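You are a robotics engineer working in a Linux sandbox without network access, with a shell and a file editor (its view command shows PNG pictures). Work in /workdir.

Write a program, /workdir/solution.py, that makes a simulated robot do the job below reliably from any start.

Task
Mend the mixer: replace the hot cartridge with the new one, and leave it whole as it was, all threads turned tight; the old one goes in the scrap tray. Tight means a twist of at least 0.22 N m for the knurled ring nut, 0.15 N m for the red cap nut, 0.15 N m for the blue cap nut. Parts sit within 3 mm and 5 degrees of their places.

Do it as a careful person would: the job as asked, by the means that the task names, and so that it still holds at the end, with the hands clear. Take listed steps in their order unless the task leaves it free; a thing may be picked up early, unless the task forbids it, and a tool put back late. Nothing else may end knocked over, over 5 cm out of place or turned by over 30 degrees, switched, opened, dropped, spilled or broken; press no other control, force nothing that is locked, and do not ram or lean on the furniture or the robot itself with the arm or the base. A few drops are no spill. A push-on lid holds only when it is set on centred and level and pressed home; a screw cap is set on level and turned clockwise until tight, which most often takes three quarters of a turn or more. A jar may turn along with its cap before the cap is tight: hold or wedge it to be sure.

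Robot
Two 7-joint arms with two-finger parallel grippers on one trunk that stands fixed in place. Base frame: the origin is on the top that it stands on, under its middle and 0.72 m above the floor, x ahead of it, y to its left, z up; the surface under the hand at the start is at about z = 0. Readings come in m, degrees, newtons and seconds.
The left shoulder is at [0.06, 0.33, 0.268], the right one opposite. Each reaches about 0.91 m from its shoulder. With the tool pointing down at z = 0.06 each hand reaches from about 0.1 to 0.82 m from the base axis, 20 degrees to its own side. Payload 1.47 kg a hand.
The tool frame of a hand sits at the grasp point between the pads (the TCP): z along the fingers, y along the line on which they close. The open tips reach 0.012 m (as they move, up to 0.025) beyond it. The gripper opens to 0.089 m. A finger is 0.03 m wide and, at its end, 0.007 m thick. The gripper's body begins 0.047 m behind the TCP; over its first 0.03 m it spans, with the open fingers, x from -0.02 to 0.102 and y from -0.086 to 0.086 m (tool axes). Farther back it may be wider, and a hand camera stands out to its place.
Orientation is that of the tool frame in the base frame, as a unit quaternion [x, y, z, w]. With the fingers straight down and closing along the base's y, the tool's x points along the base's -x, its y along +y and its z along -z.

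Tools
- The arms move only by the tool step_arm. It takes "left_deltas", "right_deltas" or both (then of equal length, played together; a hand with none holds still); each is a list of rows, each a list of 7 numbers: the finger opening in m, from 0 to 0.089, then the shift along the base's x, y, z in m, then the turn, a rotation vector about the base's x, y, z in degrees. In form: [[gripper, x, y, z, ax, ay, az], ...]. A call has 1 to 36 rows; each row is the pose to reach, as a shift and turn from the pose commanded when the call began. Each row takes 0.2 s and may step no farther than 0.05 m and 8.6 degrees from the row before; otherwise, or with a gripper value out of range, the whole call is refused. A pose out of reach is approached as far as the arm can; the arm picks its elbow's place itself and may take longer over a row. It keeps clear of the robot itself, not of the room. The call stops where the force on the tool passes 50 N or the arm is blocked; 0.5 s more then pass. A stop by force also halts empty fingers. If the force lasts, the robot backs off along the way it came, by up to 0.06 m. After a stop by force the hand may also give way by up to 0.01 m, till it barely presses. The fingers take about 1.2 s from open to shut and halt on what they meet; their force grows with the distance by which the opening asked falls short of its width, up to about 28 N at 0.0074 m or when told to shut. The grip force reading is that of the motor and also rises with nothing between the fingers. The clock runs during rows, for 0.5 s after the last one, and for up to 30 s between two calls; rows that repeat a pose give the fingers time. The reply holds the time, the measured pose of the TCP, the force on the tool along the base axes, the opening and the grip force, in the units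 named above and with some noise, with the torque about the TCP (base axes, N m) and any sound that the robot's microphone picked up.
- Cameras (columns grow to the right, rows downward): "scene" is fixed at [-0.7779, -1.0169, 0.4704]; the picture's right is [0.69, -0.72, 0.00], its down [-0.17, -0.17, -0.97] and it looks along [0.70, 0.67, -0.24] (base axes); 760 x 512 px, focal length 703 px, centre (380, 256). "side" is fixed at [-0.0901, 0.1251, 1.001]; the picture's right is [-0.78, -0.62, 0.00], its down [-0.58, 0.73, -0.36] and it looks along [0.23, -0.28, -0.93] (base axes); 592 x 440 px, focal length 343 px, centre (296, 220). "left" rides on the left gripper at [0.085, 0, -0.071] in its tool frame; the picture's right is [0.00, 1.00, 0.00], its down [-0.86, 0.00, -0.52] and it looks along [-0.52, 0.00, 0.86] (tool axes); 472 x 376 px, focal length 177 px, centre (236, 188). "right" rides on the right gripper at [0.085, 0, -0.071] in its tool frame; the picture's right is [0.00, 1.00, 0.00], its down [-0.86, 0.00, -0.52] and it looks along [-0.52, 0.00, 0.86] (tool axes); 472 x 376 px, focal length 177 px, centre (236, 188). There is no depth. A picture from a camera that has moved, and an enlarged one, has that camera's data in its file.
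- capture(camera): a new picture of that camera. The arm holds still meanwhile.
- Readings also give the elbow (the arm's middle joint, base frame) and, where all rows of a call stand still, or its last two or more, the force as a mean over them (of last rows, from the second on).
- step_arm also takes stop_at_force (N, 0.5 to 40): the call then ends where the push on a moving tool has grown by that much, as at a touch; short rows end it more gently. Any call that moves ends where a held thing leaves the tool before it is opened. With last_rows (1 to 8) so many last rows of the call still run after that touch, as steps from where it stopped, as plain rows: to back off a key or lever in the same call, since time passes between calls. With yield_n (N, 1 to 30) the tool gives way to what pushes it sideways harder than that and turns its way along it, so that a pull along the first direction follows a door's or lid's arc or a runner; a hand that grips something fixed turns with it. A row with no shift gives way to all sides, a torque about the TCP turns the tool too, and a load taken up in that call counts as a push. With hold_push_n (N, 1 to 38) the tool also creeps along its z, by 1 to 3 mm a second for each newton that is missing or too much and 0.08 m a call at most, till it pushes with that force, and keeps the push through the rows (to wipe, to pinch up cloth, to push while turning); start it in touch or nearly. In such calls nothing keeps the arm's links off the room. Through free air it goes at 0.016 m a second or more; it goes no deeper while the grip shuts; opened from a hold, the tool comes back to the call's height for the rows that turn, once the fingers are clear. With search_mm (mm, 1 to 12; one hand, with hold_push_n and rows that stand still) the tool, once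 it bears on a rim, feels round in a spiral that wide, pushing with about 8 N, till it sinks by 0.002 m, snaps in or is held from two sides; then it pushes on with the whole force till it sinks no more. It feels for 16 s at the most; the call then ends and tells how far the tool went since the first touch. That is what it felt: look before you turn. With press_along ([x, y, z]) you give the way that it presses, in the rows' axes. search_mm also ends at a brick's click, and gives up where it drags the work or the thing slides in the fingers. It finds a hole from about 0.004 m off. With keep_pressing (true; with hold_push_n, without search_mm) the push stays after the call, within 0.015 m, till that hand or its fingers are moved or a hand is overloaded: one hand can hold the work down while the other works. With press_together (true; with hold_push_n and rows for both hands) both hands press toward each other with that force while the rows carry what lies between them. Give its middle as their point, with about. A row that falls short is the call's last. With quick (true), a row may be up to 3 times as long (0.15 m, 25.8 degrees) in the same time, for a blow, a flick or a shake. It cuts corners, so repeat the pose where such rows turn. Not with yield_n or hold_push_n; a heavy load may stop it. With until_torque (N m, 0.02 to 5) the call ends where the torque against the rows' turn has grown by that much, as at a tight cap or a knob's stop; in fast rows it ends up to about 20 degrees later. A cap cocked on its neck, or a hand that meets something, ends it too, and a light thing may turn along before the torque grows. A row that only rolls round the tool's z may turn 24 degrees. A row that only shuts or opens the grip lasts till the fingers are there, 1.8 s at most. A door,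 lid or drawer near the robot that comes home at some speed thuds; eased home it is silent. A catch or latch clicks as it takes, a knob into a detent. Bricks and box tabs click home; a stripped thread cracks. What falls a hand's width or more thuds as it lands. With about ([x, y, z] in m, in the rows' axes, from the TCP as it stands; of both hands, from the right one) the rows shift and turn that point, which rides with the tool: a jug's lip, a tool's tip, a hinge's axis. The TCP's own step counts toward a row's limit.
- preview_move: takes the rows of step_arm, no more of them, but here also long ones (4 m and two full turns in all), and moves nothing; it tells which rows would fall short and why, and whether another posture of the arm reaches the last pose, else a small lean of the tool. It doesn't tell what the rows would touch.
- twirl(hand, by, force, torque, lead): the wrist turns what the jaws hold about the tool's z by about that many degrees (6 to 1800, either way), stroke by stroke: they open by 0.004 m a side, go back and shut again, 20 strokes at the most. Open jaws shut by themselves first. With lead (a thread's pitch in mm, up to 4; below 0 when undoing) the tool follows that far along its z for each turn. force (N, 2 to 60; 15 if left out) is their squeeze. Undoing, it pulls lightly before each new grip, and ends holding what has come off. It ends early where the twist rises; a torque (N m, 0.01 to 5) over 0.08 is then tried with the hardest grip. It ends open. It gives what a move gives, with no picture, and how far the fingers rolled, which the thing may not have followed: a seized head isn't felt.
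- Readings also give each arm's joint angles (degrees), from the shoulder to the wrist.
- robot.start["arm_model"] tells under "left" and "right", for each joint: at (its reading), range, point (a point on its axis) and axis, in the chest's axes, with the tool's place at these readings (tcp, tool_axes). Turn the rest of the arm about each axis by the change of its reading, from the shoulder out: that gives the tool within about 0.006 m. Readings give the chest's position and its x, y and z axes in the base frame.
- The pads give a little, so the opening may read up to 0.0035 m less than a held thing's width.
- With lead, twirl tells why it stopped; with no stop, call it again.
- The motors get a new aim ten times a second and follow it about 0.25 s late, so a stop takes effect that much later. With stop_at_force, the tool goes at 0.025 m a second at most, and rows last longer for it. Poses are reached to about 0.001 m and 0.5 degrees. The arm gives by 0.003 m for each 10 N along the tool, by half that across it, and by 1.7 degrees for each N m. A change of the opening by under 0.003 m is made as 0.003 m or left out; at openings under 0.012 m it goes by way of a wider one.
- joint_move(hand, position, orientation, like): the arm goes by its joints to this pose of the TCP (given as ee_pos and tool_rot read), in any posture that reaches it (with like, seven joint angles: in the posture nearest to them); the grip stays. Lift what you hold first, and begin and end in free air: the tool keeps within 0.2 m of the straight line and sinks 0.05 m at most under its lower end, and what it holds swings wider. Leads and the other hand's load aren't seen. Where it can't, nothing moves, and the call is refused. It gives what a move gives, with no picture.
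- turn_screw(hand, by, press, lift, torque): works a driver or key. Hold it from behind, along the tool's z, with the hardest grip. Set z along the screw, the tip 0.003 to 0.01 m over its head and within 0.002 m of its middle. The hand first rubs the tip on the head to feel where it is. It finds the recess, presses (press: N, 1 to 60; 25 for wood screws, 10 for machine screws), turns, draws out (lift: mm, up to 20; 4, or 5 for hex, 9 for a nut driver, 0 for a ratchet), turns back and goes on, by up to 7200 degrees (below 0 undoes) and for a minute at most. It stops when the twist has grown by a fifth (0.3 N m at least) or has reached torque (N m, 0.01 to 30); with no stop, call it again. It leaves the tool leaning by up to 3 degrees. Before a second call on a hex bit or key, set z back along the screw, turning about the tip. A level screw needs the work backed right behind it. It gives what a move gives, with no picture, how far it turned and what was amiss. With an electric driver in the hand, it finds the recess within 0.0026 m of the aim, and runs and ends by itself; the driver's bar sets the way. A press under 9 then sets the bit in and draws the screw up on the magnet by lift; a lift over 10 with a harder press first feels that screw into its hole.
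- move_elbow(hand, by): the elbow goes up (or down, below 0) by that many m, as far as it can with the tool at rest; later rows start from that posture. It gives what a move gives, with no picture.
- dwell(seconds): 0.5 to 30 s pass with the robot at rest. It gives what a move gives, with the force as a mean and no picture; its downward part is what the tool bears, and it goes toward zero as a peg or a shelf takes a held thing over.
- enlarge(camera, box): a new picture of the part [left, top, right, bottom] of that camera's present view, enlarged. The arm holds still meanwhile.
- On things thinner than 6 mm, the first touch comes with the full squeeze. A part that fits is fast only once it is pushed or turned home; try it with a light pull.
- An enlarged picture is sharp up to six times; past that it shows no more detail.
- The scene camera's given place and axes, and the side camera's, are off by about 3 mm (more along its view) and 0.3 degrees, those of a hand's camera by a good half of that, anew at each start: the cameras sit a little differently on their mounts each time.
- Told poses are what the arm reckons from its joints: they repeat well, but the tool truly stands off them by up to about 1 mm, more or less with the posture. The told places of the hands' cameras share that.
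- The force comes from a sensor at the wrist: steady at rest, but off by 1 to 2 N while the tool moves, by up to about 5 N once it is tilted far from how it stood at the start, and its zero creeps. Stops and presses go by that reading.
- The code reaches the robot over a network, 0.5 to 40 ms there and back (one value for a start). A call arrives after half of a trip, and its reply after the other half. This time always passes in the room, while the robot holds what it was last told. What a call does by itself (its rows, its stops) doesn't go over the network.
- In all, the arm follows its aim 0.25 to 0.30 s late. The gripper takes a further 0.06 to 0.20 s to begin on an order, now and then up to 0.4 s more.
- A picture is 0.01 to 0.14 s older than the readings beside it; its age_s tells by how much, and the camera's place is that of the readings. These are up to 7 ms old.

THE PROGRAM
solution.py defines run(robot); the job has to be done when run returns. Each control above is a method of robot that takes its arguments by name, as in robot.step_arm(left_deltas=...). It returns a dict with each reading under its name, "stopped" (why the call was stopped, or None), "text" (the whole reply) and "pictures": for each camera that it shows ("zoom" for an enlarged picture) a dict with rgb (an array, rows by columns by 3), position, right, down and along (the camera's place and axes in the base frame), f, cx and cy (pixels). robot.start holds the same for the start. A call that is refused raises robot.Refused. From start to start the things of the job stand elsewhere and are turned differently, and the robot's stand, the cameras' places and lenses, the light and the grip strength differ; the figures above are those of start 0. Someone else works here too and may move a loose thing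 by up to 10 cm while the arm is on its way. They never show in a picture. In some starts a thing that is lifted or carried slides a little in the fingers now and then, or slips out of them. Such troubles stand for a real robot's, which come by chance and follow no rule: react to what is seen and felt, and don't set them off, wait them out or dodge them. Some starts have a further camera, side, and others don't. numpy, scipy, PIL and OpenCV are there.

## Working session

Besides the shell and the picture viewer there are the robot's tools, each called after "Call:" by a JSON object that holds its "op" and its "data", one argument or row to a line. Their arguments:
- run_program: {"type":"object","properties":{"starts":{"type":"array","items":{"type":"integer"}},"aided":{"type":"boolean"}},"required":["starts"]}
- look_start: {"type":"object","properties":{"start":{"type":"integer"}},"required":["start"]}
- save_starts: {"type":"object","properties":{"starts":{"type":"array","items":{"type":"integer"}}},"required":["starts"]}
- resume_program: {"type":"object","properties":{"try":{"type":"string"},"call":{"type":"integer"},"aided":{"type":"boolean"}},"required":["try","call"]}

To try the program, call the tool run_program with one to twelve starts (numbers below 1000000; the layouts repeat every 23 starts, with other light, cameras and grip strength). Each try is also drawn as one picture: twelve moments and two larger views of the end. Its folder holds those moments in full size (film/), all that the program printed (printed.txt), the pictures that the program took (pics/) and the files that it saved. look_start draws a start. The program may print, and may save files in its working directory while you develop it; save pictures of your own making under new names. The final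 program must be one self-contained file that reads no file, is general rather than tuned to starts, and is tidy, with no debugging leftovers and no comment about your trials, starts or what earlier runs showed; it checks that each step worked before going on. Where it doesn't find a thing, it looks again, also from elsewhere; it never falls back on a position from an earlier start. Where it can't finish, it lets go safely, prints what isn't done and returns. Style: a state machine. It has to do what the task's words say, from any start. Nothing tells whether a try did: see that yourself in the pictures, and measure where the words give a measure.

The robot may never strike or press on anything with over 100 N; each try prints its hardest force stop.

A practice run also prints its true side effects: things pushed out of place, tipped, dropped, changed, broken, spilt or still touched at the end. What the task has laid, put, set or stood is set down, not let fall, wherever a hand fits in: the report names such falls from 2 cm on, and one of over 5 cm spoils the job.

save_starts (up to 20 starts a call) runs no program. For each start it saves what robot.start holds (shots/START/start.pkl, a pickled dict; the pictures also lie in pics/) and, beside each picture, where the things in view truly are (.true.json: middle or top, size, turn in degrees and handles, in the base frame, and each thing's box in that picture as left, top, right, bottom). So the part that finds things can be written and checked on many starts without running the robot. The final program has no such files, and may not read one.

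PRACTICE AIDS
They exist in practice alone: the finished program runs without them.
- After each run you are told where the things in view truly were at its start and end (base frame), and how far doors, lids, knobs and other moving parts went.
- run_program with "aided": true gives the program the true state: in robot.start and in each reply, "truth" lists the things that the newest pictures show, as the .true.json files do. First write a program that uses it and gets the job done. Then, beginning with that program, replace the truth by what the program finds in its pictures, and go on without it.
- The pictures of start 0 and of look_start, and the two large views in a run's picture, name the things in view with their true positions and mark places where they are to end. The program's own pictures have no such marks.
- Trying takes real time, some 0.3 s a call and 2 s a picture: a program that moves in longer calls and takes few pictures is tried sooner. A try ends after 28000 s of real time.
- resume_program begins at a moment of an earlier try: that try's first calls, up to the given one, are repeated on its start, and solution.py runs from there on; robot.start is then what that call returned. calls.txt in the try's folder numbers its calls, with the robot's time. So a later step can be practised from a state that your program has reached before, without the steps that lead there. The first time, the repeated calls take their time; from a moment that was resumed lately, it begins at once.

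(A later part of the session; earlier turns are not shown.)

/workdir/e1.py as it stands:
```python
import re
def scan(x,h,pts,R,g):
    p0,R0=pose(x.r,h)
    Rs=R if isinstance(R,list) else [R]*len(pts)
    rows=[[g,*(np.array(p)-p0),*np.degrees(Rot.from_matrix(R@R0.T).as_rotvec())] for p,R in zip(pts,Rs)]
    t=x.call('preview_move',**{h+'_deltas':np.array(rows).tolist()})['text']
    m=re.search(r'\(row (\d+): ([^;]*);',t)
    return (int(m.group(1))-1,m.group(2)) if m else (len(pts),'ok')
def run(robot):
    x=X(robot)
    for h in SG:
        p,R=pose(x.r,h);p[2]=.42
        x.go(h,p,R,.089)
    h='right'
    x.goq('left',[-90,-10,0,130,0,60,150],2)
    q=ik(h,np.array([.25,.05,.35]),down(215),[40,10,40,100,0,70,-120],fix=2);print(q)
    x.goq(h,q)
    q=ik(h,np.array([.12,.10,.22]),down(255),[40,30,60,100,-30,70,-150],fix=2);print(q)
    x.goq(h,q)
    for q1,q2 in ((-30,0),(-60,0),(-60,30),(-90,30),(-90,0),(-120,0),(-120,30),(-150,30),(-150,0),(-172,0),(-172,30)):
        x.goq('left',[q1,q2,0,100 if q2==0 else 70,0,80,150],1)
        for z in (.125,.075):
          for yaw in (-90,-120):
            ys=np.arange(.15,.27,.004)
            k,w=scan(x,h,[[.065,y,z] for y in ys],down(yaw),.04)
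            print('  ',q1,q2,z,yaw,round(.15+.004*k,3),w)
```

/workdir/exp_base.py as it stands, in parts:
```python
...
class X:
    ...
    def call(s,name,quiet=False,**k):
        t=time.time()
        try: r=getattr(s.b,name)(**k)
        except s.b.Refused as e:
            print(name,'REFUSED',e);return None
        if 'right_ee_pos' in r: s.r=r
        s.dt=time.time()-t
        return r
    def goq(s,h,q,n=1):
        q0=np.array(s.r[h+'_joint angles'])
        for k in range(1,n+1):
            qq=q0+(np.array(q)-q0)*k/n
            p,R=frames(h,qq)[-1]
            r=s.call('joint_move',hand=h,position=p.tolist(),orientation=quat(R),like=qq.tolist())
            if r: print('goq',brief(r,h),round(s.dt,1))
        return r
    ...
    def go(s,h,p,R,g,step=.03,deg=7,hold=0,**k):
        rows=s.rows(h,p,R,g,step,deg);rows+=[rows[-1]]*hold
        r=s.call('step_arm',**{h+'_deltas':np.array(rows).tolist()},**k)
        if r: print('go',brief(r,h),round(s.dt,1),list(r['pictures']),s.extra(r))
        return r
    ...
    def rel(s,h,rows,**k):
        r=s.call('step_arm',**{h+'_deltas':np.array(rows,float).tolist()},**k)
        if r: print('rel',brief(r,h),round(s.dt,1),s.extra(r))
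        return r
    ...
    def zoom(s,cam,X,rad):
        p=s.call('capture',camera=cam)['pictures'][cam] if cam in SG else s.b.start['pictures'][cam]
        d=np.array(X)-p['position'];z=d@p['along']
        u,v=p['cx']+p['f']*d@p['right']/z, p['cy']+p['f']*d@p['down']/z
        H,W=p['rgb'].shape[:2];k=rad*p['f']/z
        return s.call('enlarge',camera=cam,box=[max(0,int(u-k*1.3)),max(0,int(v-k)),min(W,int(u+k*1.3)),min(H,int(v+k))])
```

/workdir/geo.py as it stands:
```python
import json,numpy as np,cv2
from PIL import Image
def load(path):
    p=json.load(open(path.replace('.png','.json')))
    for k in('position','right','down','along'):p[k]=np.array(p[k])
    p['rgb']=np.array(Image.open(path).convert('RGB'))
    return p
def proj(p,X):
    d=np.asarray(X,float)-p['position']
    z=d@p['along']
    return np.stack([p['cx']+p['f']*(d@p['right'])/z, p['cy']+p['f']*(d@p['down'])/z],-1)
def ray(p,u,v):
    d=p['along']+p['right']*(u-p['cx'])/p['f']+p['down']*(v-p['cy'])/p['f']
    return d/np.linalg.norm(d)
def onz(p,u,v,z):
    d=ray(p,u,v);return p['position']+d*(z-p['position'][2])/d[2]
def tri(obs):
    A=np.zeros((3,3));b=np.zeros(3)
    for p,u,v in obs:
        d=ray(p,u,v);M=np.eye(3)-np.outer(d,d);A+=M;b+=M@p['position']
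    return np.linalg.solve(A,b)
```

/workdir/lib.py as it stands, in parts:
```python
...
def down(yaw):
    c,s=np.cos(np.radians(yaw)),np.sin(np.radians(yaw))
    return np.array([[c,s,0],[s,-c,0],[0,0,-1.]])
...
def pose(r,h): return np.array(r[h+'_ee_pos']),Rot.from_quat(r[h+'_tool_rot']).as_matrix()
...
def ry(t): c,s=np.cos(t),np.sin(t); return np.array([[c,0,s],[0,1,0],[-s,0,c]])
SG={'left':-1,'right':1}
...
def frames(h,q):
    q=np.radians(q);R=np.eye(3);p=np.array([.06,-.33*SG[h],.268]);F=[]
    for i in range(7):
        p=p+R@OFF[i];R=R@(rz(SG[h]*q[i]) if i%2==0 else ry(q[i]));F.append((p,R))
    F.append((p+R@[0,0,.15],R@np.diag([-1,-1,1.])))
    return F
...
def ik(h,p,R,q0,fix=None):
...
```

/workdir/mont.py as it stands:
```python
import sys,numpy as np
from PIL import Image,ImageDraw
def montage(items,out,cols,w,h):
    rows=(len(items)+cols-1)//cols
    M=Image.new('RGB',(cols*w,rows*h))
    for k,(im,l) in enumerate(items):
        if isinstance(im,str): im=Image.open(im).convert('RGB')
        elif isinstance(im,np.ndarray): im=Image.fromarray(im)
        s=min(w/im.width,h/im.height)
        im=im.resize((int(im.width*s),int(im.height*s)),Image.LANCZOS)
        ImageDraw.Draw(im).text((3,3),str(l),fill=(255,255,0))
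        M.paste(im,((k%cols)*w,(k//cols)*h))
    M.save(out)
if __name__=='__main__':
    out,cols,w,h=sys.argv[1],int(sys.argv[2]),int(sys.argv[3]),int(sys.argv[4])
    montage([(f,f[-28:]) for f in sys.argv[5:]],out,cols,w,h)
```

Call:
{"op": "run_program", "data": {
  "starts": [2]
}}

```text
start 2: the program crashed; ended at 7 s after 5 calls; force stops 0; side effects: none; picture: runs/006_start2/film.png
truly, at the start (base frame, m): new cartridge middle [0.223, 0.264, 0.039], turned -115.0 degrees; chrome shroud middle [0.065, 0.225, 0.062], turned -90.0 degrees; tap lever middle [0.043, 0.225, 0.089], turned -90.0 degrees; chrome shroud middle [0.065, 0.075, 0.062], turned -90.0 degrees; tap lever middle [0.043, 0.075, 0.089], turned -90.0 degrees; red cap nut middle [0.065, 0.225, 0.106], turned -90.0 degrees; blue cap nut middle [0.065, 0.075, 0.106], turned -90.0 degrees; scrap top [0.235, -0.15, 0.004], turned -90.0 degrees; leaflet middle [0.38, 0.167, 0.133], turned -88.0 degrees; scrap tray middle [0.235, -0.15, 0.015], turned -90.0 degrees
truly, at the end (base frame, m): new cartridge middle [0.223, 0.264, 0.039], turned -115.0 degrees; chrome shroud middle [0.065, 0.225, 0.062], turned -90.0 degrees; tap lever middle [0.043, 0.225, 0.089], turned -90.0 degrees; chrome shroud middle [0.065, 0.075, 0.062], turned -90.0 degrees; tap lever middle [0.043, 0.075, 0.089], turned -90.0 degrees; red cap nut middle [0.065, 0.225, 0.106], turned -90.0 degrees; blue cap nut middle [0.065, 0.075, 0.106], turned -90.0 degrees; scrap top [0.235, -0.15, 0.004], turned -90.0 degrees; leaflet middle [0.38, 0.167, 0.133], turned -88.0 degrees; scrap tray middle [0.235, -0.15, 0.015], turned -90.0 degrees
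go t=1.4 p=[0.3145, 0.479, 0.4204] F=[0.0, -0.2, -0.2] M=[0.03, 0.01, -0.01] o=0.0888 g=0.0 q=[-56.4, -33.9, 16.1, 114.0, 9.0, 98.7, 138.4] st=None 1.0 [] ["left joints allow a turn about the tool's z of: [360.0, -110.0]"]
go t=2.4 p=[0.3183, 0.028, 0.42] F=[-0.1, -0.1, -0.2] M=[0.01, 0.0, 0.0] o=0.0888 g=0.0 q=[49.4, -4.5, 4.5, 90.2, 0.3, 94.3, -126.2] st=None 0.7 [] ["right joints allow a turn about the tool's z of: [300.0, -50.0]"]
goq t=4.3 p=[0.231, 0.6573, 0.3279] F=[0.0, -0.2, 0.0] M=[0.03, 0.0, -0.01] o=0.0888 g=0.1 q=[-73.4, -21.7, 8.2, 121.8, 4.6, 79.7, 144.0] st=None 1.3
goq t=5.7 p=[0.06, 0.7414, 0.2146] F=[0.3, -0.2, 0.4] M=[0.04, 0.05, -0.02] o=0.0888 g=0.0 q=[-90.5, -10.3, 0.4, 130.4, 0.3, 59.8, 149.8] st=None 0.9
[  17.4661  -14.0277   40.      107.7957    9.0285   83.1241 -159.4748]
goq t=7.1 p=[0.2495, 0.0501, 0.3499] F=[0.0, 0.0, -0.1] M=[-0.01, 0.01, -0.01] o=0.0888 g=0.0 q=[19.4, -13.5, 38.6, 107.7, 8.4, 83.2, -159.0] st=None 1.2
None
Traceback (most recent call last):
  File "solution.py", line 99, in run
    x.goq(h,q)
    ~~~~~^^^^^
  File "solution.py", line 51, in goq
    qq=q0+(np.array(q)-q0)*k/n
           ~~~~~~~~~~~^~~
TypeError: unsupported operand type(s) for -: 'NoneType' and 'float'
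```

```bash
cd /workdir; cat > last.sh <<'E'
#!/bin/bash
ls -dt /workdir/runs/*/ | head -1
E
chmod +x last.sh; sed -E 's/F=\[[^]]*\] M=\[[^]]*\] //' $(./last.sh)/printed.txt | cut -c1-150
```

```text
go t=1.4 p=[0.3145, 0.479, 0.4204] o=0.0888 g=0.0 q=[-56.4, -33.9, 16.1, 114.0, 9.0, 98.7, 138.4] st=None 1.0 [] ["left joints allow a turn about the 
go t=2.4 p=[0.3183, 0.028, 0.42] o=0.0888 g=0.0 q=[49.4, -4.5, 4.5, 90.2, 0.3, 94.3, -126.2] st=None 0.7 [] ["right joints allow a turn about the tool
goq t=4.3 p=[0.231, 0.6573, 0.3279] o=0.0888 g=0.1 q=[-73.4, -21.7, 8.2, 121.8, 4.6, 79.7, 144.0] st=None 1.3
goq t=5.7 p=[0.06, 0.7414, 0.2146] o=0.0888 g=0.0 q=[-90.5, -10.3, 0.4, 130.4, 0.3, 59.8, 149.8] st=None 0.9
[  17.4661  -14.0277   40.      107.7957    9.0285   83.1241 -159.4748]
goq t=7.1 p=[0.2495, 0.0501, 0.3499] o=0.0888 g=0.0 q=[19.4, -13.5, 38.6, 107.7, 8.4, 83.2, -159.0] st=None 1.2
None
Traceback (most recent call last):
  File "solution.py", line 99, in run
    x.goq(h,q)
    ~~~~~^^^^^
  File "solution.py", line 51, in goq
    qq=q0+(np.array(q)-q0)*k/n
           ~~~~~~~~~~~^~~
TypeError: unsupported operand type(s) for -: 'NoneType' and 'float'
```

```bash
cd /workdir; sed -i 's/down(255),\[40,30,60/down(235),[40,30,60/' e1.py; cat lib.py exp_base.py e1.py > solution.py; cat > pr.sh <<'E'
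#!/bin/bash
# print last run's output, compact
d=${2:-$(/workdir/last.sh)}
sed -E 's/\["(left|right) joints allow[^"]*"\]//; s/"(left|right) joints allow[^"]*",? ?//' $d/printed.txt | cut -c1-${1:-220}
E
chmod +x pr.sh
```

```text
(no output)
```

Call:
{"op": "run_program", "data": {
  "starts": [2],
  "aided": true
}}

```text
start 2: the program ran to its end; ended at 27 s after 61 calls; force stops 6, the hardest at 118 N; side effects: none; picture: runs/007_start2/film.png
truly, at the start (base frame, m): new cartridge middle [0.223, 0.264, 0.039], turned -115.0 degrees; chrome shroud middle [0.065, 0.225, 0.062], turned -90.0 degrees; tap lever middle [0.043, 0.225, 0.089], turned -90.0 degrees; chrome shroud middle [0.065, 0.075, 0.062], turned -90.0 degrees; tap lever middle [0.043, 0.075, 0.089], turned -90.0 degrees; red cap nut middle [0.065, 0.225, 0.106], turned -90.0 degrees; blue cap nut middle [0.065, 0.075, 0.106], turned -90.0 degrees; scrap top [0.235, -0.15, 0.004], turned -90.0 degrees; leaflet middle [0.38, 0.167, 0.133], turned -88.0 degrees; scrap tray middle [0.235, -0.15, 0.015], turned -90.0 degrees
truly, at the end (base frame, m): new cartridge middle [0.223, 0.264, 0.039], turned -115.0 degrees; chrome shroud middle [0.065, 0.225, 0.062], turned -90.0 degrees; tap lever middle [0.043, 0.225, 0.089], turned -90.0 degrees; chrome shroud middle [0.065, 0.075, 0.062], turned -90.0 degrees; tap lever middle [0.043, 0.075, 0.089], turned -90.0 degrees; red cap nut middle [0.065, 0.225, 0.106], turned -90.0 degrees; blue cap nut middle [0.065, 0.075, 0.106], turned -90.0 degrees; scrap top [0.235, -0.15, 0.004], turned -90.0 degrees; leaflet middle [0.38, 0.167, 0.133], turned -88.0 degrees; scrap tray middle [0.235, -0.15, 0.015], turned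 -90.0 degrees
20 0 0.125 -90 0.21 the arm would meet the other arm
   -120 0 0.125 -120 0.21 the arm would meet the other arm
   -120 0 0.075 -90 0.21 the arm would meet the robot's body
   -120 0 0.075 -120 0.214 the arm would meet the other arm
goq t=18.9 p=[0.1935, 0.8464, 0.324] F=[-0.7, -0.3, 0.4] M=[0.02, -0.08, -0.02] o=0.0824 g=0.5 q=[-68.0, 7.0, -6.2, 94.0, -3.5, 74.7, 155.4] st=stopped (left hand): the force on the tool passed its limit at 69 N (the readings are from after the stop); the commanded pose is now the measured one 0.8
   -120 30 0.125 -90 0.21 the arm would meet the other arm
   -120 30 0.125 -120 0.21 the arm would meet the other arm
   -120 30 0.075 -90 0.21 the arm would meet the robot's body
   -120 30 0.075 -120 0.214 the arm would meet the other arm
goq t=20.1 p=[0.1721, 0.8525, 0.326] F=[-0.9, -0.2, -0.2] M=[0.02, -0.09, -0.03] o=0.0816 g=0.0 q=[-68.2, 5.8, -8.0, 95.6, -4.6, 72.7, 157.4] st=stopped (left hand): the force on the tool passed its limit at 52 N (the readings are from after the stop); the commanded pose is now the measured one 0.9
   -150 30 0.125 -90 0.21 the arm would meet the other arm
   -150 30 0.125 -120 0.21 the arm would meet the other arm
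   -150 30 0.075 -90 0.21 the arm would meet the robot's body
   -150 30 0.075 -120 0.214 the arm would meet the other arm
goq t=23.3 p=[-0.3548, 0.5708, 0.331] F=[-0.1, 0.0, 0.1] M=[0.0, -0.01, 0.0] o=0.0784 g=0.0 q=[-133.1, 0.0, -16.7, 100.1, -0.2, 79.9, 150.3] st=None 2.1
   -150 0 0.125 -90 0.206 the arm would meet the other arm
   -150 0 0.125 -120 0.21 the arm would meet the other arm
   -150 0 0.075 -90 0.214 the arm would meet the robot's body
   -150 0 0.075 -120 0.214 the arm would meet the other arm
goq t=24.9 p=[-0.4139, 0.3969, 0.3307] F=[-0.2, -0.1, 0.1] M=[0.01, -0.02, 0.0] o=0.0784 g=0.0 q=[-141.2, -0.2, -30.7, 100.3, 0.0, 79.8, 150.2] st=None 0.9
   -172 0 0.125 -90 0.206 the arm would meet the other arm
   -172 0 0.125 -120 0.21 the arm would meet the other arm
   -172 0 0.075 -90 0.214 the arm would meet the other arm
   -172 0 0.075 -120 0.214 the arm would meet the other arm
goq t=26.4 p=[-0.5525, 0.4164, 0.2652] F=[-0.2, -0.3, -0.1] M=[0.03, -0.03, 0.0] o=0.0784 g=0.1 q=[-168.7, 30.2, -4.8, 69.8, 2.4, 80.3, 149.0] st=None 0.9
   -172 30 0.125 -90 0.21 the arm would meet the other arm
   -172 30 0.125 -120 0.21 the arm would meet the other arm
   -172 30 0.075 -90 0.214 the arm would meet the robot's body
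   -172 30 0.075 -120 0.218 the arm would meet the other arm
```

```bash
cd /workdir; cat >> lib.py <<'E'
def hand(yaw,tilt=0): return down(yaw)@ry(-np.radians(tilt))
E
cat >> exp_base.py <<'E'
import re
def scan(x,h,pts,R,g):
    p0,R0=pose(x.r,h)
    Rs=R if isinstance(R,list) else [R]*len(pts)
    rows=[[g,*(np.array(p)-p0),*np.degrees(Rot.from_matrix(R@R0.T).as_rotvec())] for p,R in zip(pts,Rs)]
    t=x.call('preview_move',**{h+'_deltas':np.array(rows).tolist()})['text']
    m=re.search(r'\(row (\d+): ([^;]*);',t)
    return (int(m.group(1))-1,m.group(2)) if m else (len(pts),'ok')
def short(w): return 'ok' if w=='ok' else 'A' if 'other arm' in w else 'B' if 'body' in w else 'J' if 'joint' in w else w[:25]
def best_ik(h,p,R,q3=0):
    out=[]
    b=np.degrees(np.arctan2(p[1]+.33*SG[h],p[0]-.06))*SG[h]
    for q7 in (-120,0,120):
        q=ik(h,np.array(p),R,[b-q3,20,q3,100,0,60,q7],fix=2)
        if q is not None: out.append(q)
    return min(out,key=lambda q:abs(q[6])) if out else None
def lift_all(x):
    for h in SG:
        p,R=pose(x.r,h);p[2]=.42
        x.go(h,p,R,.089)
E
python3 -c "
from lib import *
print(hand(0,15))
print(frames('left',[-145,-10,0,150,0,40,150])[-1])
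print(frames('left',[-145,-25,0,130,0,75,150])[-1])"
cat > e1.py <<'E'
def run(robot):
    x=X(robot)
    lift_all(x)
    h='right'
    V=[t['centre'] for t in robot.start['truth'] if t['name']=='red cap nut'][0]
    if V[1]>0:
        x.goq('left',[-145,-30,0,130,0,80,150],3)
        x.goq('left',[-145,10,0,100,0,70,150],1)
    for ys in ((-135,-180,-165,-150,-135,-120,-105,-90),(-45,15,0,-15,-30,-45,-60,-75,-90)):
        x.goq(h,best_ik(h,[.22,-.05,.35],hand(ys[0])))
        x.goq(h,best_ik(h,[.13,V[1]-.09,.22],hand(ys[0])))
        for g,z in ((.035,.125),(.06,.075)):
          for tilt in (0,5,10,15,20,30):
            o=[]
            for yaw in ys[1:]:
              yy=np.arange(-.06,.04,.004)
              k,w=scan(x,h,[[.065,V[1]+y,z] for y in yy],hand(yaw,tilt),g)
              o.append(f'{yaw}:{-64+4*k}{short(w)}')
            print(g,z,tilt,*o)
E
cat lib.py exp_base.py e1.py > solution.py
```

```text
[[ 0.9659  0.     -0.2588]
 [ 0.     -1.      0.    ]
 [-0.2588  0.     -0.9659]]
(array([-0.2319,  0.5344,  0.1061]), array([[ 0.4226, -0.9063, -0.    ],
       [-0.9063, -0.4226, -0.    ],
       [ 0.    , -0.    , -1.    ]]))
(array([-0.2272,  0.5311,  0.2949]), array([[ 0.4226, -0.9063,  0.    ],
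       [-0.9063, -0.4226, -0.    ],
       [ 0.    , -0.    , -1.    ]]))
```

Call:
{"op": "run_program", "data": {
  "starts": [2,0],
  "aided": true
}}

```text
start 2: the program ran to its end; ended at 27 s after 190 calls; force stops 0; side effects: none; picture: runs/008_start2/film.png
truly, at the start (base frame, m): new cartridge middle [0.223, 0.264, 0.039], turned -115.0 degrees; chrome shroud middle [0.065, 0.225, 0.062], turned -90.0 degrees; tap lever middle [0.043, 0.225, 0.089], turned -90.0 degrees; chrome shroud middle [0.065, 0.075, 0.062], turned -90.0 degrees; tap lever middle [0.043, 0.075, 0.089], turned -90.0 degrees; red cap nut middle [0.065, 0.225, 0.106], turned -90.0 degrees; blue cap nut middle [0.065, 0.075, 0.106], turned -90.0 degrees; scrap top [0.235, -0.15, 0.004], turned -90.0 degrees; leaflet middle [0.38, 0.167, 0.133], turned -88.0 degrees; scrap tray middle [0.235, -0.15, 0.015], turned -90.0 degrees
truly, at the end (base frame, m): new cartridge middle [0.223, 0.264, 0.039], turned -115.0 degrees; chrome shroud middle [0.065, 0.225, 0.062], turned -90.0 degrees; tap lever middle [0.043, 0.225, 0.089], turned -90.0 degrees; chrome shroud middle [0.065, 0.075, 0.062], turned -90.0 degrees; tap lever middle [0.043, 0.075, 0.089], turned -90.0 degrees; red cap nut middle [0.065, 0.225, 0.106], turned -90.0 degrees; blue cap nut middle [0.065, 0.075, 0.106], turned -90.0 degrees; scrap top [0.235, -0.15, 0.004], turned -90.0 degrees; leaflet middle [0.38, 0.167, 0.133], turned -88.0 degrees; scrap tray middle [0.235, -0.15, 0.015], turned -90.0 degrees
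goq t=10.6 p=[0.2195, -0.0507, 0.3494] F=[0.1, -0.2, -0.2] M=[0.03, 0.02, 0.0] o=0.0888 g=0.1 q=[60.2, -30.2, 0.1, 125.0, 0.0, 85.2, -164.7] st=None 1.1
goq t=12.8 p=[0.13, 0.1348, 0.2199] F=[0.0, 0.0, -0.1] M=[0.0, 0.01, 0.0] o=0.0888 g=0.0 q=[76.8, 0.6, 4.7, 117.6, -0.1, 61.8, -143.4] st=None 1.5
0.035 0.125 0 -180:-48A -165:-44A -150:-24B -135:-16A -120:-20A -105:-24A -90:-20A
0.035 0.125 5 -180:-48A -165:-40A -150:-24B -135:-8A -120:-12A -105:-16A -90:-12A
0.035 0.125 10 -180:-44A -165:-36A -150:-20B -135:-8B -120:-8A -105:-8A -90:-4A
0.035 0.125 15 -180:-44A -165:-28B -150:-16B -135:-8B -120:0A -105:4A -90:4A
0.035 0.125 20 -180:-44A -165:-28B -150:-16B -135:-8B -120:0B -105:12A -90:16A
0.035 0.125 30 -180:-36B -165:-24B -150:-12B -135:-8B -120:0B -105:12B -90:28B
0.06 0.075 0 -180:-44B -165:-44B -150:-36B -135:-12A -120:-16A -105:-16B -90:-16B
0.06 0.075 5 -180:-48B -165:-44B -150:-28B -135:-12B -120:-8A -105:-8B -90:-8B
0.06 0.075 10 -180:-48B -165:-40B -150:-24B -135:-12B -120:-4B -105:0B -90:0B
0.06 0.075 15 -180:-48B -165:-40B -150:-20B -135:-12B -120:-4B -105:8B -90:8B
0.06 0.075 20 -180:-48B -165:-36B -150:-16B -135:-12B -120:-4B -105:8B -90:20B
0.06 0.075 30 -180:-44B -165:-28B -150:-16B -135:-12B -120:-4B -105:4B -90:20B
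goq t=22.0 p=[0.22, -0.0499, 0.3504] F=[0.0, 0.0, -0.3] M=[0.0, -0.01, 0.0] o=0.0888 g=0.1 q=[56.4, -30.3, 2.9, 124.9, 1.4, 85.1, 103.9] st=None 4.1
goq t=23.4 p=[0.13, 0.1352, 0.2196] F=[-0.6, 0.0, -0.4] M=[0.02, -0.08, -0.01] o=0.0888 g=0.0 q=[75.3, 0.7, 6.3, 117.5, -0.4, 61.8, 126.9] st=None 1.0
0.035 0.125 0 15:-44A 0:-48A -15:-44A -30:-24A -45:-12A -60:-24A -75:-24A -90:-24A
0.035 0.125 5 15:-44A 0:-48A -15:-40A -30:-16A -45:-8A -60:-16A -75:-16A -90:-12A
0.035 0.125 10 15:-48A 0:-48A -15:-36A -30:-12A -45:-4A -60:-8A -75:-4A -90:-4A
0.035 0.125 15 15:-48A 0:-44A -15:-32A -30:-8B -45:0A -60:0A -75:4A -90:8A
0.035 0.125 20 15:-52A 0:-44A -15:-24A -30:-8B -45:0B -60:12A -75:16A -90:16A
0.035 0.125 30 15:-52A 0:-40A -15:-12B -30:-8B -45:0B -60:12B -75:28B -90:28B
0.06 0.075 0 15:-44B 0:-44B -15:-36B -30:-20B -45:-12A -60:-16B -75:-16B -90:-16B
0.06 0.075 5 15:-48B 0:-44B -15:-32B -30:-16B -45:-8B -60:-8B -75:-8B -90:-8B
0.06 0.075 10 15:-48B 0:-44B -15:-32B -30:-16B -45:-8B -60:0B -75:0B -90:0B
0.06 0.075 15 15:-48B 0:-40B -15:-28B -30:-16B -45:-8B -60:0B -75:8B -90:8B
0.06 0.075 20 15:-48B 0:-40B -15:-20B -30:-16B -45:-8B -60:0B -75:16A -90:20B
0.06 0.075 30 15:-48B 0:-36B -15:-20B -30:-16B -45:-12B -60:0B -75:16B -90:16B

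start 0: the program ran to its end; ended at 22 s after 186 calls; force stops 0; side effects: none; picture: runs/008_start0/film.png
truly, at the start (base frame, m): new cartridge middle [0.063, 0.123, 0.039], turned 151.0 degrees; chrome shroud middle [0.065, -0.075, 0.062], turned -90.0 degrees; tap lever middle [0.043, -0.075, 0.089], turned -90.0 degrees; chrome shroud middle [0.065, -0.225, 0.062], turned -90.0 degrees; tap lever middle [0.043, -0.225, 0.089], turned -90.0 degrees; red cap nut middle [0.065, -0.075, 0.106], turned -90.0 degrees; blue cap nut middle [0.065, -0.225, 0.106], turned -90.0 degrees; scrap top [0.235, -0.45, 0.004], turned -90.0 degrees; leaflet middle [0.388, -0.09, 0.133], turned -96.0 degrees; scrap tray middle [0.235, -0.45, 0.015], turned -90.0 degrees
truly, at the end (base frame, m): new cartridge middle [0.063, 0.123, 0.039], turned 151.0 degrees; chrome shroud middle [0.065, -0.075, 0.062], turned -90.0 degrees; tap lever middle [0.043, -0.075, 0.089], turned -90.0 degrees; chrome shroud middle [0.065, -0.225, 0.062], turned -90.0 degrees; tap lever middle [0.043, -0.225, 0.089], turned -90.0 degrees; red cap nut middle [0.065, -0.075, 0.106], turned -90.0 degrees; blue cap nut middle [0.065, -0.225, 0.106], turned -90.0 degrees; scrap top [0.235, -0.45, 0.004], turned -90.0 degrees; leaflet middle [0.388, -0.09, 0.133], turned -96.0 degrees; scrap tray middle [0.235, -0.45, 0.015], turned -90.0 degrees
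, 23.3, 107.7, 10.2, 96.4, 142.3] st=None 0.9 [] ["right joints allow a turn about the tool's z of: [90.0, -340.0]"]
joint_move REFUSED it found no way there; nothing moved
goq t=9.1 p=[0.1301, -0.1651, 0.2203] F=[-0.1, -0.2, -0.2] M=[0.03, -0.01, 0.01] o=0.0887 g=0.1 q=[67.9, -66.1, -0.6, 163.6, -0.6, 82.5, -157.4] st=None 4.1
0.035 0.125 0 -180:36ok -165:36ok -150:36ok -135:36ok -120:16B -105:28B -90:36ok
0.035 0.125 5 -180:36ok -165:36ok -150:36ok -135:36ok -120:20B -105:36ok -90:36ok
0.035 0.125 10 -180:36ok -165:36ok -150:36ok -135:16B -120:20B -105:36ok -90:36ok
0.035 0.125 15 -180:36ok -165:36ok -150:36ok -135:12B -120:24B -105:36ok -90:-64B
0.035 0.125 20 -180:36ok -165:36ok -150:36ok -135:12B -120:-64J -105:-64J -90:-64B
0.035 0.125 30 -180:20B -165:32B -150:4B -135:-64J -120:-64J -105:-64B -90:-64B
0.06 0.075 0 -180:36ok -165:36ok -150:12B -135:0B -120:8B -105:20B -90:28B
0.06 0.075 5 -180:36ok -165:36ok -150:12B -135:0B -120:12B -105:20B -90:28B
0.06 0.075 10 -180:36ok -165:36ok -150:0B -135:4B -120:-64J -105:-64J -90:-64B
0.06 0.075 15 -180:36ok -165:20B -150:-4B -135:-64J -120:-64J -105:-64J -90:-64B
0.06 0.075 20 -180:28B -165:16B -150:-4B -135:-64J -120:-64J -105:-64J -90:-64B
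0.06 0.075 30 -180:12B -165:-12B -150:-64J -135:-64J -120:-64J -105:-64J -90:-64B
joint_move REFUSED it found no way there; nothing moved
goq t=18.3 p=[0.1297, -0.1652, 0.2203] F=[-0.3, 0.0, -0.2] M=[0.01, -0.03, 0.01] o=0.0887 g=0.1 q=[63.4, -66.1, 2.6, 163.5, 2.5, 82.6, 109.1] st=None 4.1
0.035 0.125 0 15:36ok 0:36ok -15:36ok -30:36ok -45:36ok -60:36ok -75:36ok -90:36ok
0.035 0.125 5 15:36ok 0:36ok -15:36ok -30:36ok -45:36ok -60:36ok -75:36ok -90:36ok
0.035 0.125 10 15:36ok 0:36ok -15:36ok -30:36ok -45:36ok -60:36ok -75:-64B -90:-64B
0.035 0.125 15 15:36ok 0:36ok -15:36ok -30:36ok -45:36ok -60:-64B -75:-64B -90:-64B
0.035 0.125 20 15:36ok 0:36ok -15:36ok -30:36ok -45:36ok -60:-64B -75:-64B -90:-64B
0.035 0.125 30 15:36ok 0:36ok -15:36ok -30:36ok -45:-64B -60:-64B -75:-64B -90:-64B
0.06 0.075 0 15:36ok 0:36ok -15:36ok -30:36ok -45:36ok -60:36ok -75:36ok -90:32B
0.06 0.075 5 15:36ok 0:36ok -15:36ok -30:36ok -45:36ok -60:-64J -75:-64B -90:-64B
0.06 0.075 10 15:36ok 0:36ok -15:36ok -30:36ok -45:36ok -60:-64J -75:-64B -90:-64B
0.06 0.075 15 15:36ok 0:36ok -15:36ok -30:36ok -45:-64J -60:-64J -75:-64B -90:-64B
0.06 0.075 20 15:36ok 0:36ok -15:36ok -30:36ok -45:-64J -60:-64J -75:-64B -90:-64B
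0.06 0.075 30 15:36ok 0:36ok -15:36ok -30:-64B -45:-64J -60:-64B -75:-64B -90:-64B
```

```bash
cd /workdir; cat > e1.py <<'E'
def run(robot):
    x=X(robot)
    lift_all(x)
    h='right'
    V=[t['centre'] for t in robot.start['truth'] if t['name']=='red cap nut'][0]
    x.goq('left',[-145,-30,0,130,0,80,150],3)
    x.goq('left',[-145,10,0,100,0,70,150],1)
    C=robot.start['pictures']['scene']['position'];P=np.array([.28,-.1,.2])
    az=np.degrees(np.arctan2(*(C-P)[1::-1]));print(az)
    x.goq(h,best_ik(h,[.28,-.05,.35],hand(az+180)))
    x.go(h,P,hand(az+180),.089)
    def z(): x.zoom('scene',P+[0,0,.07],.11);print(pose(x.r,h)[0].tolist(),x.r['right_tool_rot'],x.r['right_opening'])
    z();x.call('capture',camera='right')
    x.rel(h,[[.024,0,0,0,0,0,0]]);z();x.call('capture',camera='right')
    x.go(h,P,hand(az+90),.024);z()
    x.go(h,[.2,0,.25],hand(-40),.024)
    x.go(h,[.13,V[1]-.09,.22],hand(-45),.024)
    for g,z in ((.032,.125),(.05,.075)):
          x.rel(h,[[g,0,0,0,0,0,0]])
          for tilt in (10,15,20,25,30):
            o=[]
            for yaw in (-15,-30,-45,-60,-75,-90):
              yy=np.arange(-.06,.04,.004)
              k,w=scan(x,h,[[.065,V[1]+y,z] for y in yy],hand(yaw,tilt),g)
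              o.append(f'{yaw}:{-64+4*k}{short(w)}')
            print(g,z,tilt,*o)
E
cat lib.py exp_base.py e1.py > solution.py
```

```text
(no output)
```

Call:
{"op": "run_program", "data": {
  "starts": [7],
  "aided": true
}}

```text
start 7: the program ran to its end; ended at 26 s after 79 calls; force stops 0; side effects: none; picture: runs/009_start7/film.png
truly, at the start (base frame, m): new cartridge middle [0.315, 0.448, 0.039], turned -102.0 degrees; chrome shroud middle [0.065, 0.225, 0.062], turned -90.0 degrees; tap lever middle [0.043, 0.225, 0.089], turned -90.0 degrees; chrome shroud middle [0.065, 0.075, 0.062], turned -90.0 degrees; tap lever middle [0.043, 0.075, 0.089], turned -90.0 degrees; red cap nut middle [0.065, 0.225, 0.106], turned -90.0 degrees; blue cap nut middle [0.065, 0.075, 0.106], turned -90.0 degrees; scrap top [0.235, -0.15, 0.004], turned -90.0 degrees; leaflet middle [0.409, 0.19, 0.133], turned -94.0 degrees; scrap tray middle [0.235, -0.15, 0.015], turned -90.0 degrees
truly, at the end (base frame, m): new cartridge middle [0.315, 0.448, 0.039], turned -102.0 degrees; chrome shroud middle [0.065, 0.225, 0.062], turned -90.0 degrees; tap lever middle [0.043, 0.225, 0.089], turned -90.0 degrees; chrome shroud middle [0.065, 0.075, 0.062], turned -90.0 degrees; tap lever middle [0.043, 0.075, 0.089], turned -90.0 degrees; red cap nut middle [0.065, 0.225, 0.106], turned -90.0 degrees; blue cap nut middle [0.065, 0.075, 0.106], turned -90.0 degrees; scrap top [0.235, -0.15, 0.004], turned -90.0 degrees; leaflet middle [0.409, 0.19, 0.133], turned -94.0 degrees; scrap tray middle [0.235, -0.15, 0.015], turned -90.0 degrees
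 p=[0.2794, -0.0501, 0.3496] F=[0.0, 0.3, -0.1] M=[-0.05, 0.01, -0.01] o=0.0887 g=0.1 q=[50.4, -23.7, 1.3, 120.1, 0.4, 83.5, -57.9] st=None 1.3
go t=12.5 p=[0.2802, -0.1002, 0.1996] F=[0.1, -0.3, 0.1] M=[0.05, 0.02, -0.01] o=0.0887 g=0.1 q=[48.0, -28.3, -1.8, 148.3, -0.7, 60.1, -62.7] st=None 0.9 [] ["right joints allow a turn about the tool's z of: [280.0, -170.0]"]
[0.2802, -0.1002, 0.1996] [0.578, 0.816, -0.001, -0.002] 0.0887
rel t=14.1 p=[0.2805, -0.1002, 0.2004] F=[0.2, -0.4, 0.0] M=[0.06, 0.03, -0.01] o=0.0235 g=0.0 q=[48.0, -28.3, -1.8, 148.2, -0.8, 60.3, -62.6] st=None 0.8 ["right joints allow a turn about the tool's z of: [280.0, -170.0]"]
[0.2805, -0.1002, 0.2004] [0.578, 0.816, -0.001, -0.002] 0.0235
go t=17.4 p=[0.2802, -0.0993, 0.1999] F=[0.0, -0.2, -0.4] M=[0.04, 0.0, -0.01] o=0.0235 g=0.1 q=[30.2, -29.3, 14.9, 148.2, 8.4, 60.5, 20.0] st=None 1.7 [] ["right joints allow a turn about the tool's z of: [190.0, -260.0]"]
[0.2802, -0.0993, 0.1999] [0.986, 0.165, 0.0, -0.001] 0.0235
go t=19.9 p=[0.2001, 0.0001, 0.2501] F=[-0.1, -0.7, -0.4] M=[0.1, 0.0, -0.01] o=0.0235 g=0.1 q=[24.5, -28.6, 36.3, 134.8, 17.7, 69.8, 90.7] st=None 1.6 [] ["right joints allow a turn about the tool's z of: [120.0, -290.0]"]
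go t=21.6 p=[0.1299, 0.1352, 0.2203] F=[-0.1, -0.2, -0.2] M=[0.02, 0.01, -0.01] o=0.0235 g=0.0 q=[20.4, 2.0, 61.8, 117.0, -2.1, 62.5, 128.2] st=None 1.2 [] ["right joints allow a turn about the tool's z of: [40.0, -340.0]"]
rel t=22.6 p=[0.1299, 0.1349, 0.2201] F=[-0.1, -0.5, -0.2] M=[0.07, 0.0, -0.01] o=0.0315 g=0.0 q=[20.2, 1.3, 61.6, 117.6, -1.0, 61.8, 127.3] st=None 0.6 ["right joints allow a turn about the tool's z of: [40.0, -340.0]"]
0.032 0.125 10 -15:-16B -30:-4A -45:-4A -60:-8A -75:-8A -90:-4A
0.032 0.125 15 -15:-16A -30:4A -45:0A -60:0A -75:4A -90:4A
0.032 0.125 20 -15:-12B -30:8A -45:8A -60:12A -75:16A -90:16A
0.032 0.125 25 -15:-8B -30:8A -45:8B -60:12B -75:20B -90:16B
0.032 0.125 30 -15:-4B -30:8B -45:8B -60:12B -75:16B -90:16B
rel t=24.7 p=[0.1299, 0.135, 0.2201] F=[-0.1, -0.5, -0.4] M=[0.07, -0.01, -0.01] o=0.0495 g=0.0 q=[20.2, 1.3, 61.6, 117.6, -1.0, 61.8, 127.3] st=None 0.8 ["right joints allow a turn about the tool's z of: [40.0, -340.0]"]
0.05 0.075 10 -15:-20B -30:-4B -45:0B -60:-4B -75:0B -90:0B
0.05 0.075 15 -15:-20B -30:0B -45:0B -60:4B -75:8B -90:8B
0.05 0.075 20 -15:-16B -30:0B -45:0B -60:4B -75:12B -90:16B
0.05 0.075 25 -15:-12B -30:0B -45:0B -60:4B -75:8B -90:12B
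0.05 0.075 30 -15:-8B -30:0B -45:0B -60:0B -75:8B -90:12B
```

```bash
cd /workdir; d=runs/009_start7; grep -A0 '^\[0' $d/printed.txt; ls $d/pics | grep png; python3 - <<'E'
from geo import *
from mont import *
from lib import Rot
import glob
Z=sorted(glob.glob('runs/009_start7/pics/*zoom.png'))
P=[([0.2802, -0.1002, 0.1996],[0.578, 0.816, -0.001, -0.002],1),([0.2805, -0.1002, 0.2004],[0.578, 0.816, -0.001, -0.002],1),([0.2802, -0.0993, 0.1999],[0.986, 0.165, 0.0, -0.001],0)]
it=[]
for f,(p,q,ax) in zip(Z,P):
    c=load(f);R=Rot.from_quat(q).as_matrix();res=.0004
    a=np.arange(-.12,.12,res);z=np.arange(-.2,.04,res)
    A,Zz=np.meshgrid(a,z)
    X=np.array(p)+A[...,None]*R[:,ax]+Zz[...,None]*R[:,2]
    uv=proj(c,X).astype(np.float32);im=cv2.remap(cv2.convertScaleAbs(c['rgb'],alpha=1.5),uv[...,0],uv[...,1],cv2.INTER_LINEAR)
    for k in range(0,600,50):
        im[k,::3]=(0,255,0);im[::3,k]=(0,255,0);cv2.putText(im,f'{z[k]*1000:.0f}',(0,k),0,.35,(255,0,0));cv2.putText(im,f'{a[k]*1000:.0f}',(k,595),0,.35,(255,0,0))
    it.append((im,''))
it+=[(f,'') for f in sorted(glob.glob('runs/009_start7/pics/*right.png'))[1:]]
montage(it,'v/a.png',3,600,600)
E
```

```text
[0.2802, -0.1002, 0.1996] [0.578, 0.816, -0.001, -0.002] 0.0887
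--
[0.2805, -0.1002, 0.2004] [0.578, 0.816, -0.001, -0.002] 0.0235
--
[0.2802, -0.0993, 0.1999] [0.986, 0.165, 0.0, -0.001] 0.0235
000_left.png
000_right.png
000_scene.png
000_side.png
011_zoom.png
012_right.png
014_zoom.png
015_right.png
017_zoom.png
```

View /workdir/v/a.png

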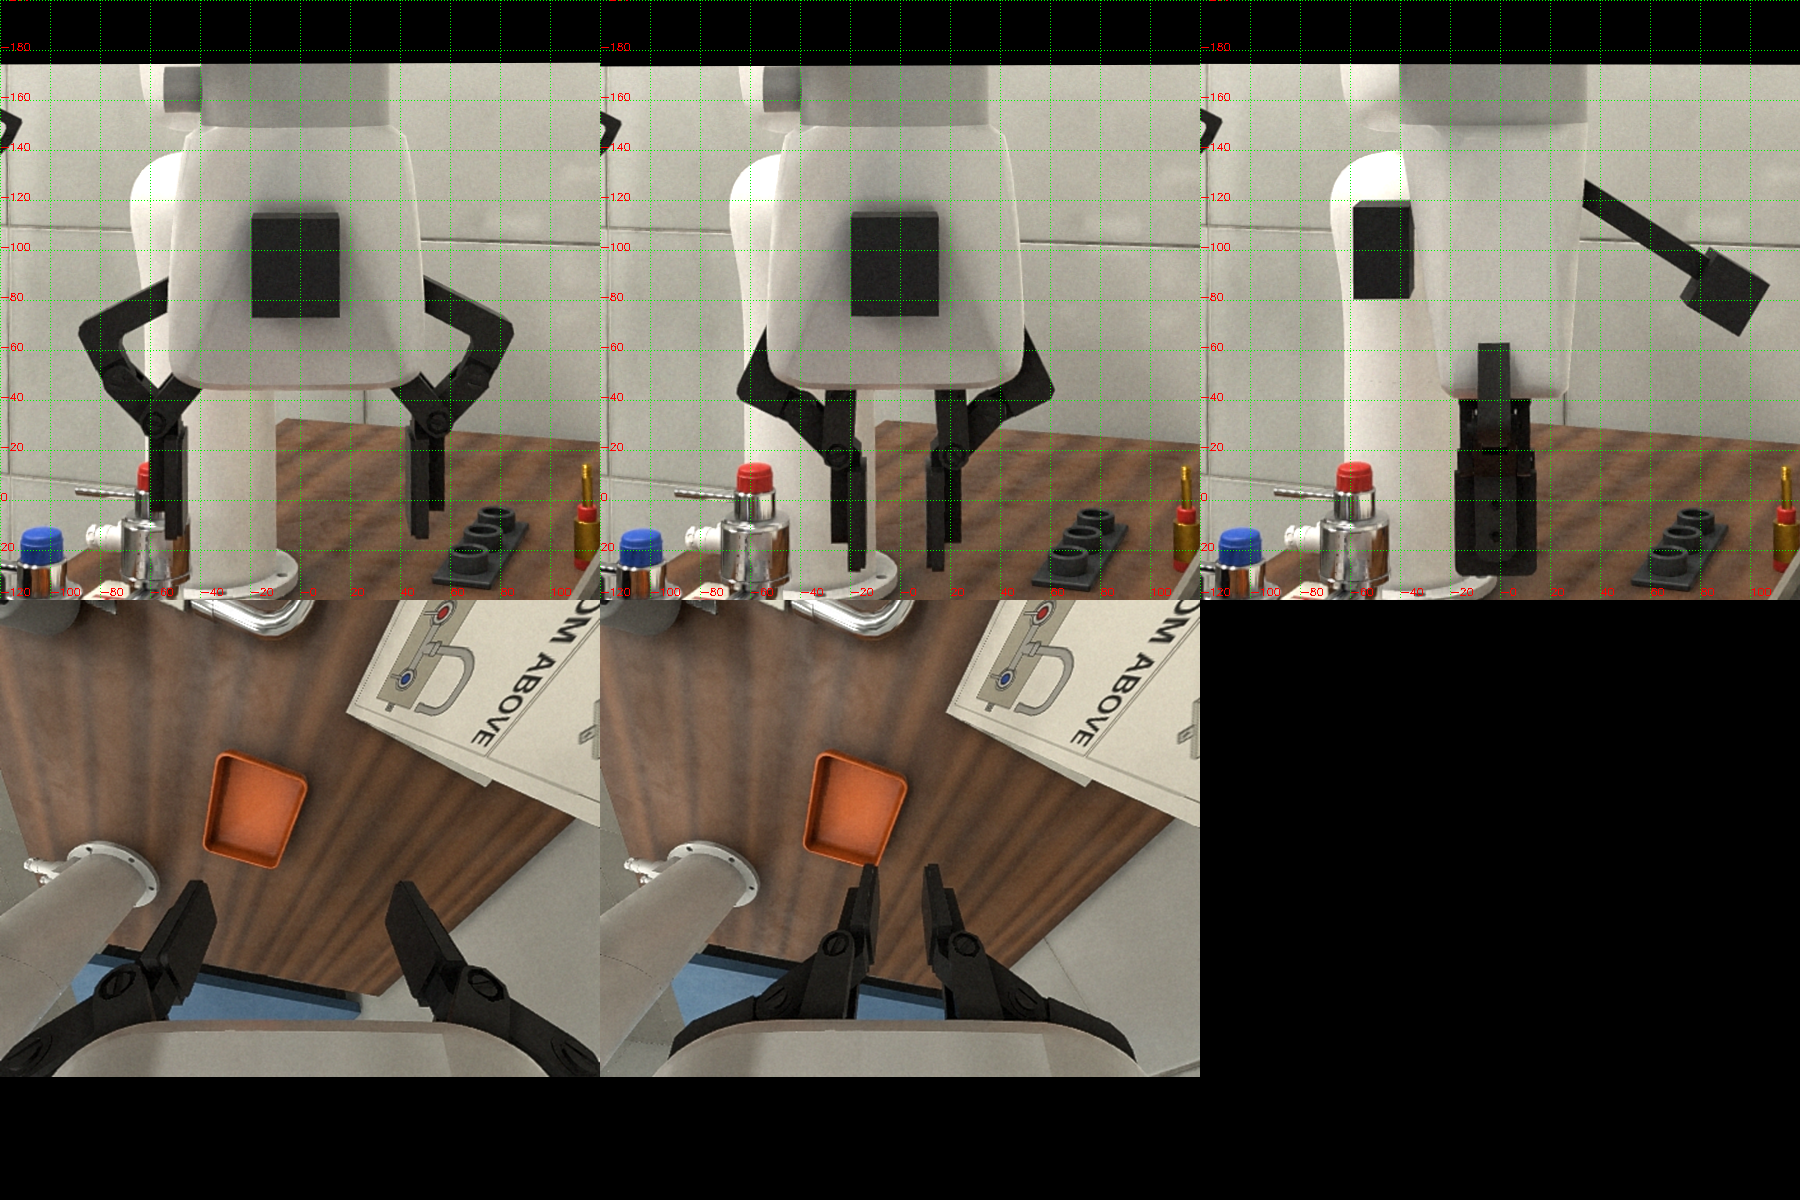

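```bash
cd /workdir; cat >> lib.py <<'E'
def reach(w): return .012+np.sqrt(.055**2-(w/2-.009)**2)-.042
def tcp_for(T,R,w,xc=0): return np.array(T)-R@[xc,0,reach(w)]
E
cat >> exp_base.py <<'E'
def setup(x):
    lift_all(x)
    V=[t['centre'] for t in x.b.start['truth'] if t['name']=='red cap nut'][0]
    x.goq('left',[-145,-30,0,130,0,80,150],3)
    x.goq('left',[-145,10,0,100,0,70,150],1)
    x.goq('right',best_ik('right',[.22,-.05,.35],hand(-45)))
def turn_rows(g,deg,dz=0,step=7.5,base=0,z0=0):
    n=int(np.ceil(abs(deg)/step))
    return [[g,0,0,z0+dz*k/n,0,0,base+deg*k/n] for k in range(1,n+1)]
def axis_torque(x,h,A):
    p,R=pose(x.r,h);return x.r[h+'_moment'][2]+np.cross(p-A,x.r[h+'_ft_force'])[2]
E
cat > e1.py <<'E'
def run(robot):
    x=X(robot);setup(x);h='right'
    V=np.array([.065,.225,0]);R=hand(-100,20)
    x.go(h,[.12,.13,.24],hand(-80,20),.034)
    x.go(h,tcp_for(V+[0,0,.135],R,.024),R,.034)
    x.zoom('right',V+[0,0,.1],.03)
    x.go(h,tcp_for(V+[0,0,.102],R,.024),R,.034,step=.01)
    x.zoom('right',V+[0,0,.1],.03)
    for k in range(14):
        x.rel(h,[[.0,0,0,0,0,0,0]])
        A=V+[0,0,.106];ab=(A-pose(x.r,h)[0]).tolist()
        if k==0:
            for j in range(4):
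                x.rel(h,turn_rows(0,2),about=(A-pose(x.r,h)[0]).tolist());print('  tq',axis_torque(x,h,A))
            x.rel(h,turn_rows(0,42),about=(A-pose(x.r,h)[0]).tolist())
        else: x.rel(h,turn_rows(0,50),about=ab)
        print('  tq',axis_torque(x,h,A))
        x.rel(h,[[.032,0,0,0,0,0,0]])
        x.rel(h,turn_rows(.032,-50),about=(A-pose(x.r,h)[0]).tolist())
        if k%2: print([(t['centre'],t['yaw']) for t in x.zoom('right',V+[0,0,.1],.03)['truth'] if t['name'] in('red cap nut','tap lever')])
E
cat lib.py exp_base.py e1.py > solution.py
```

```text
(no output)
```

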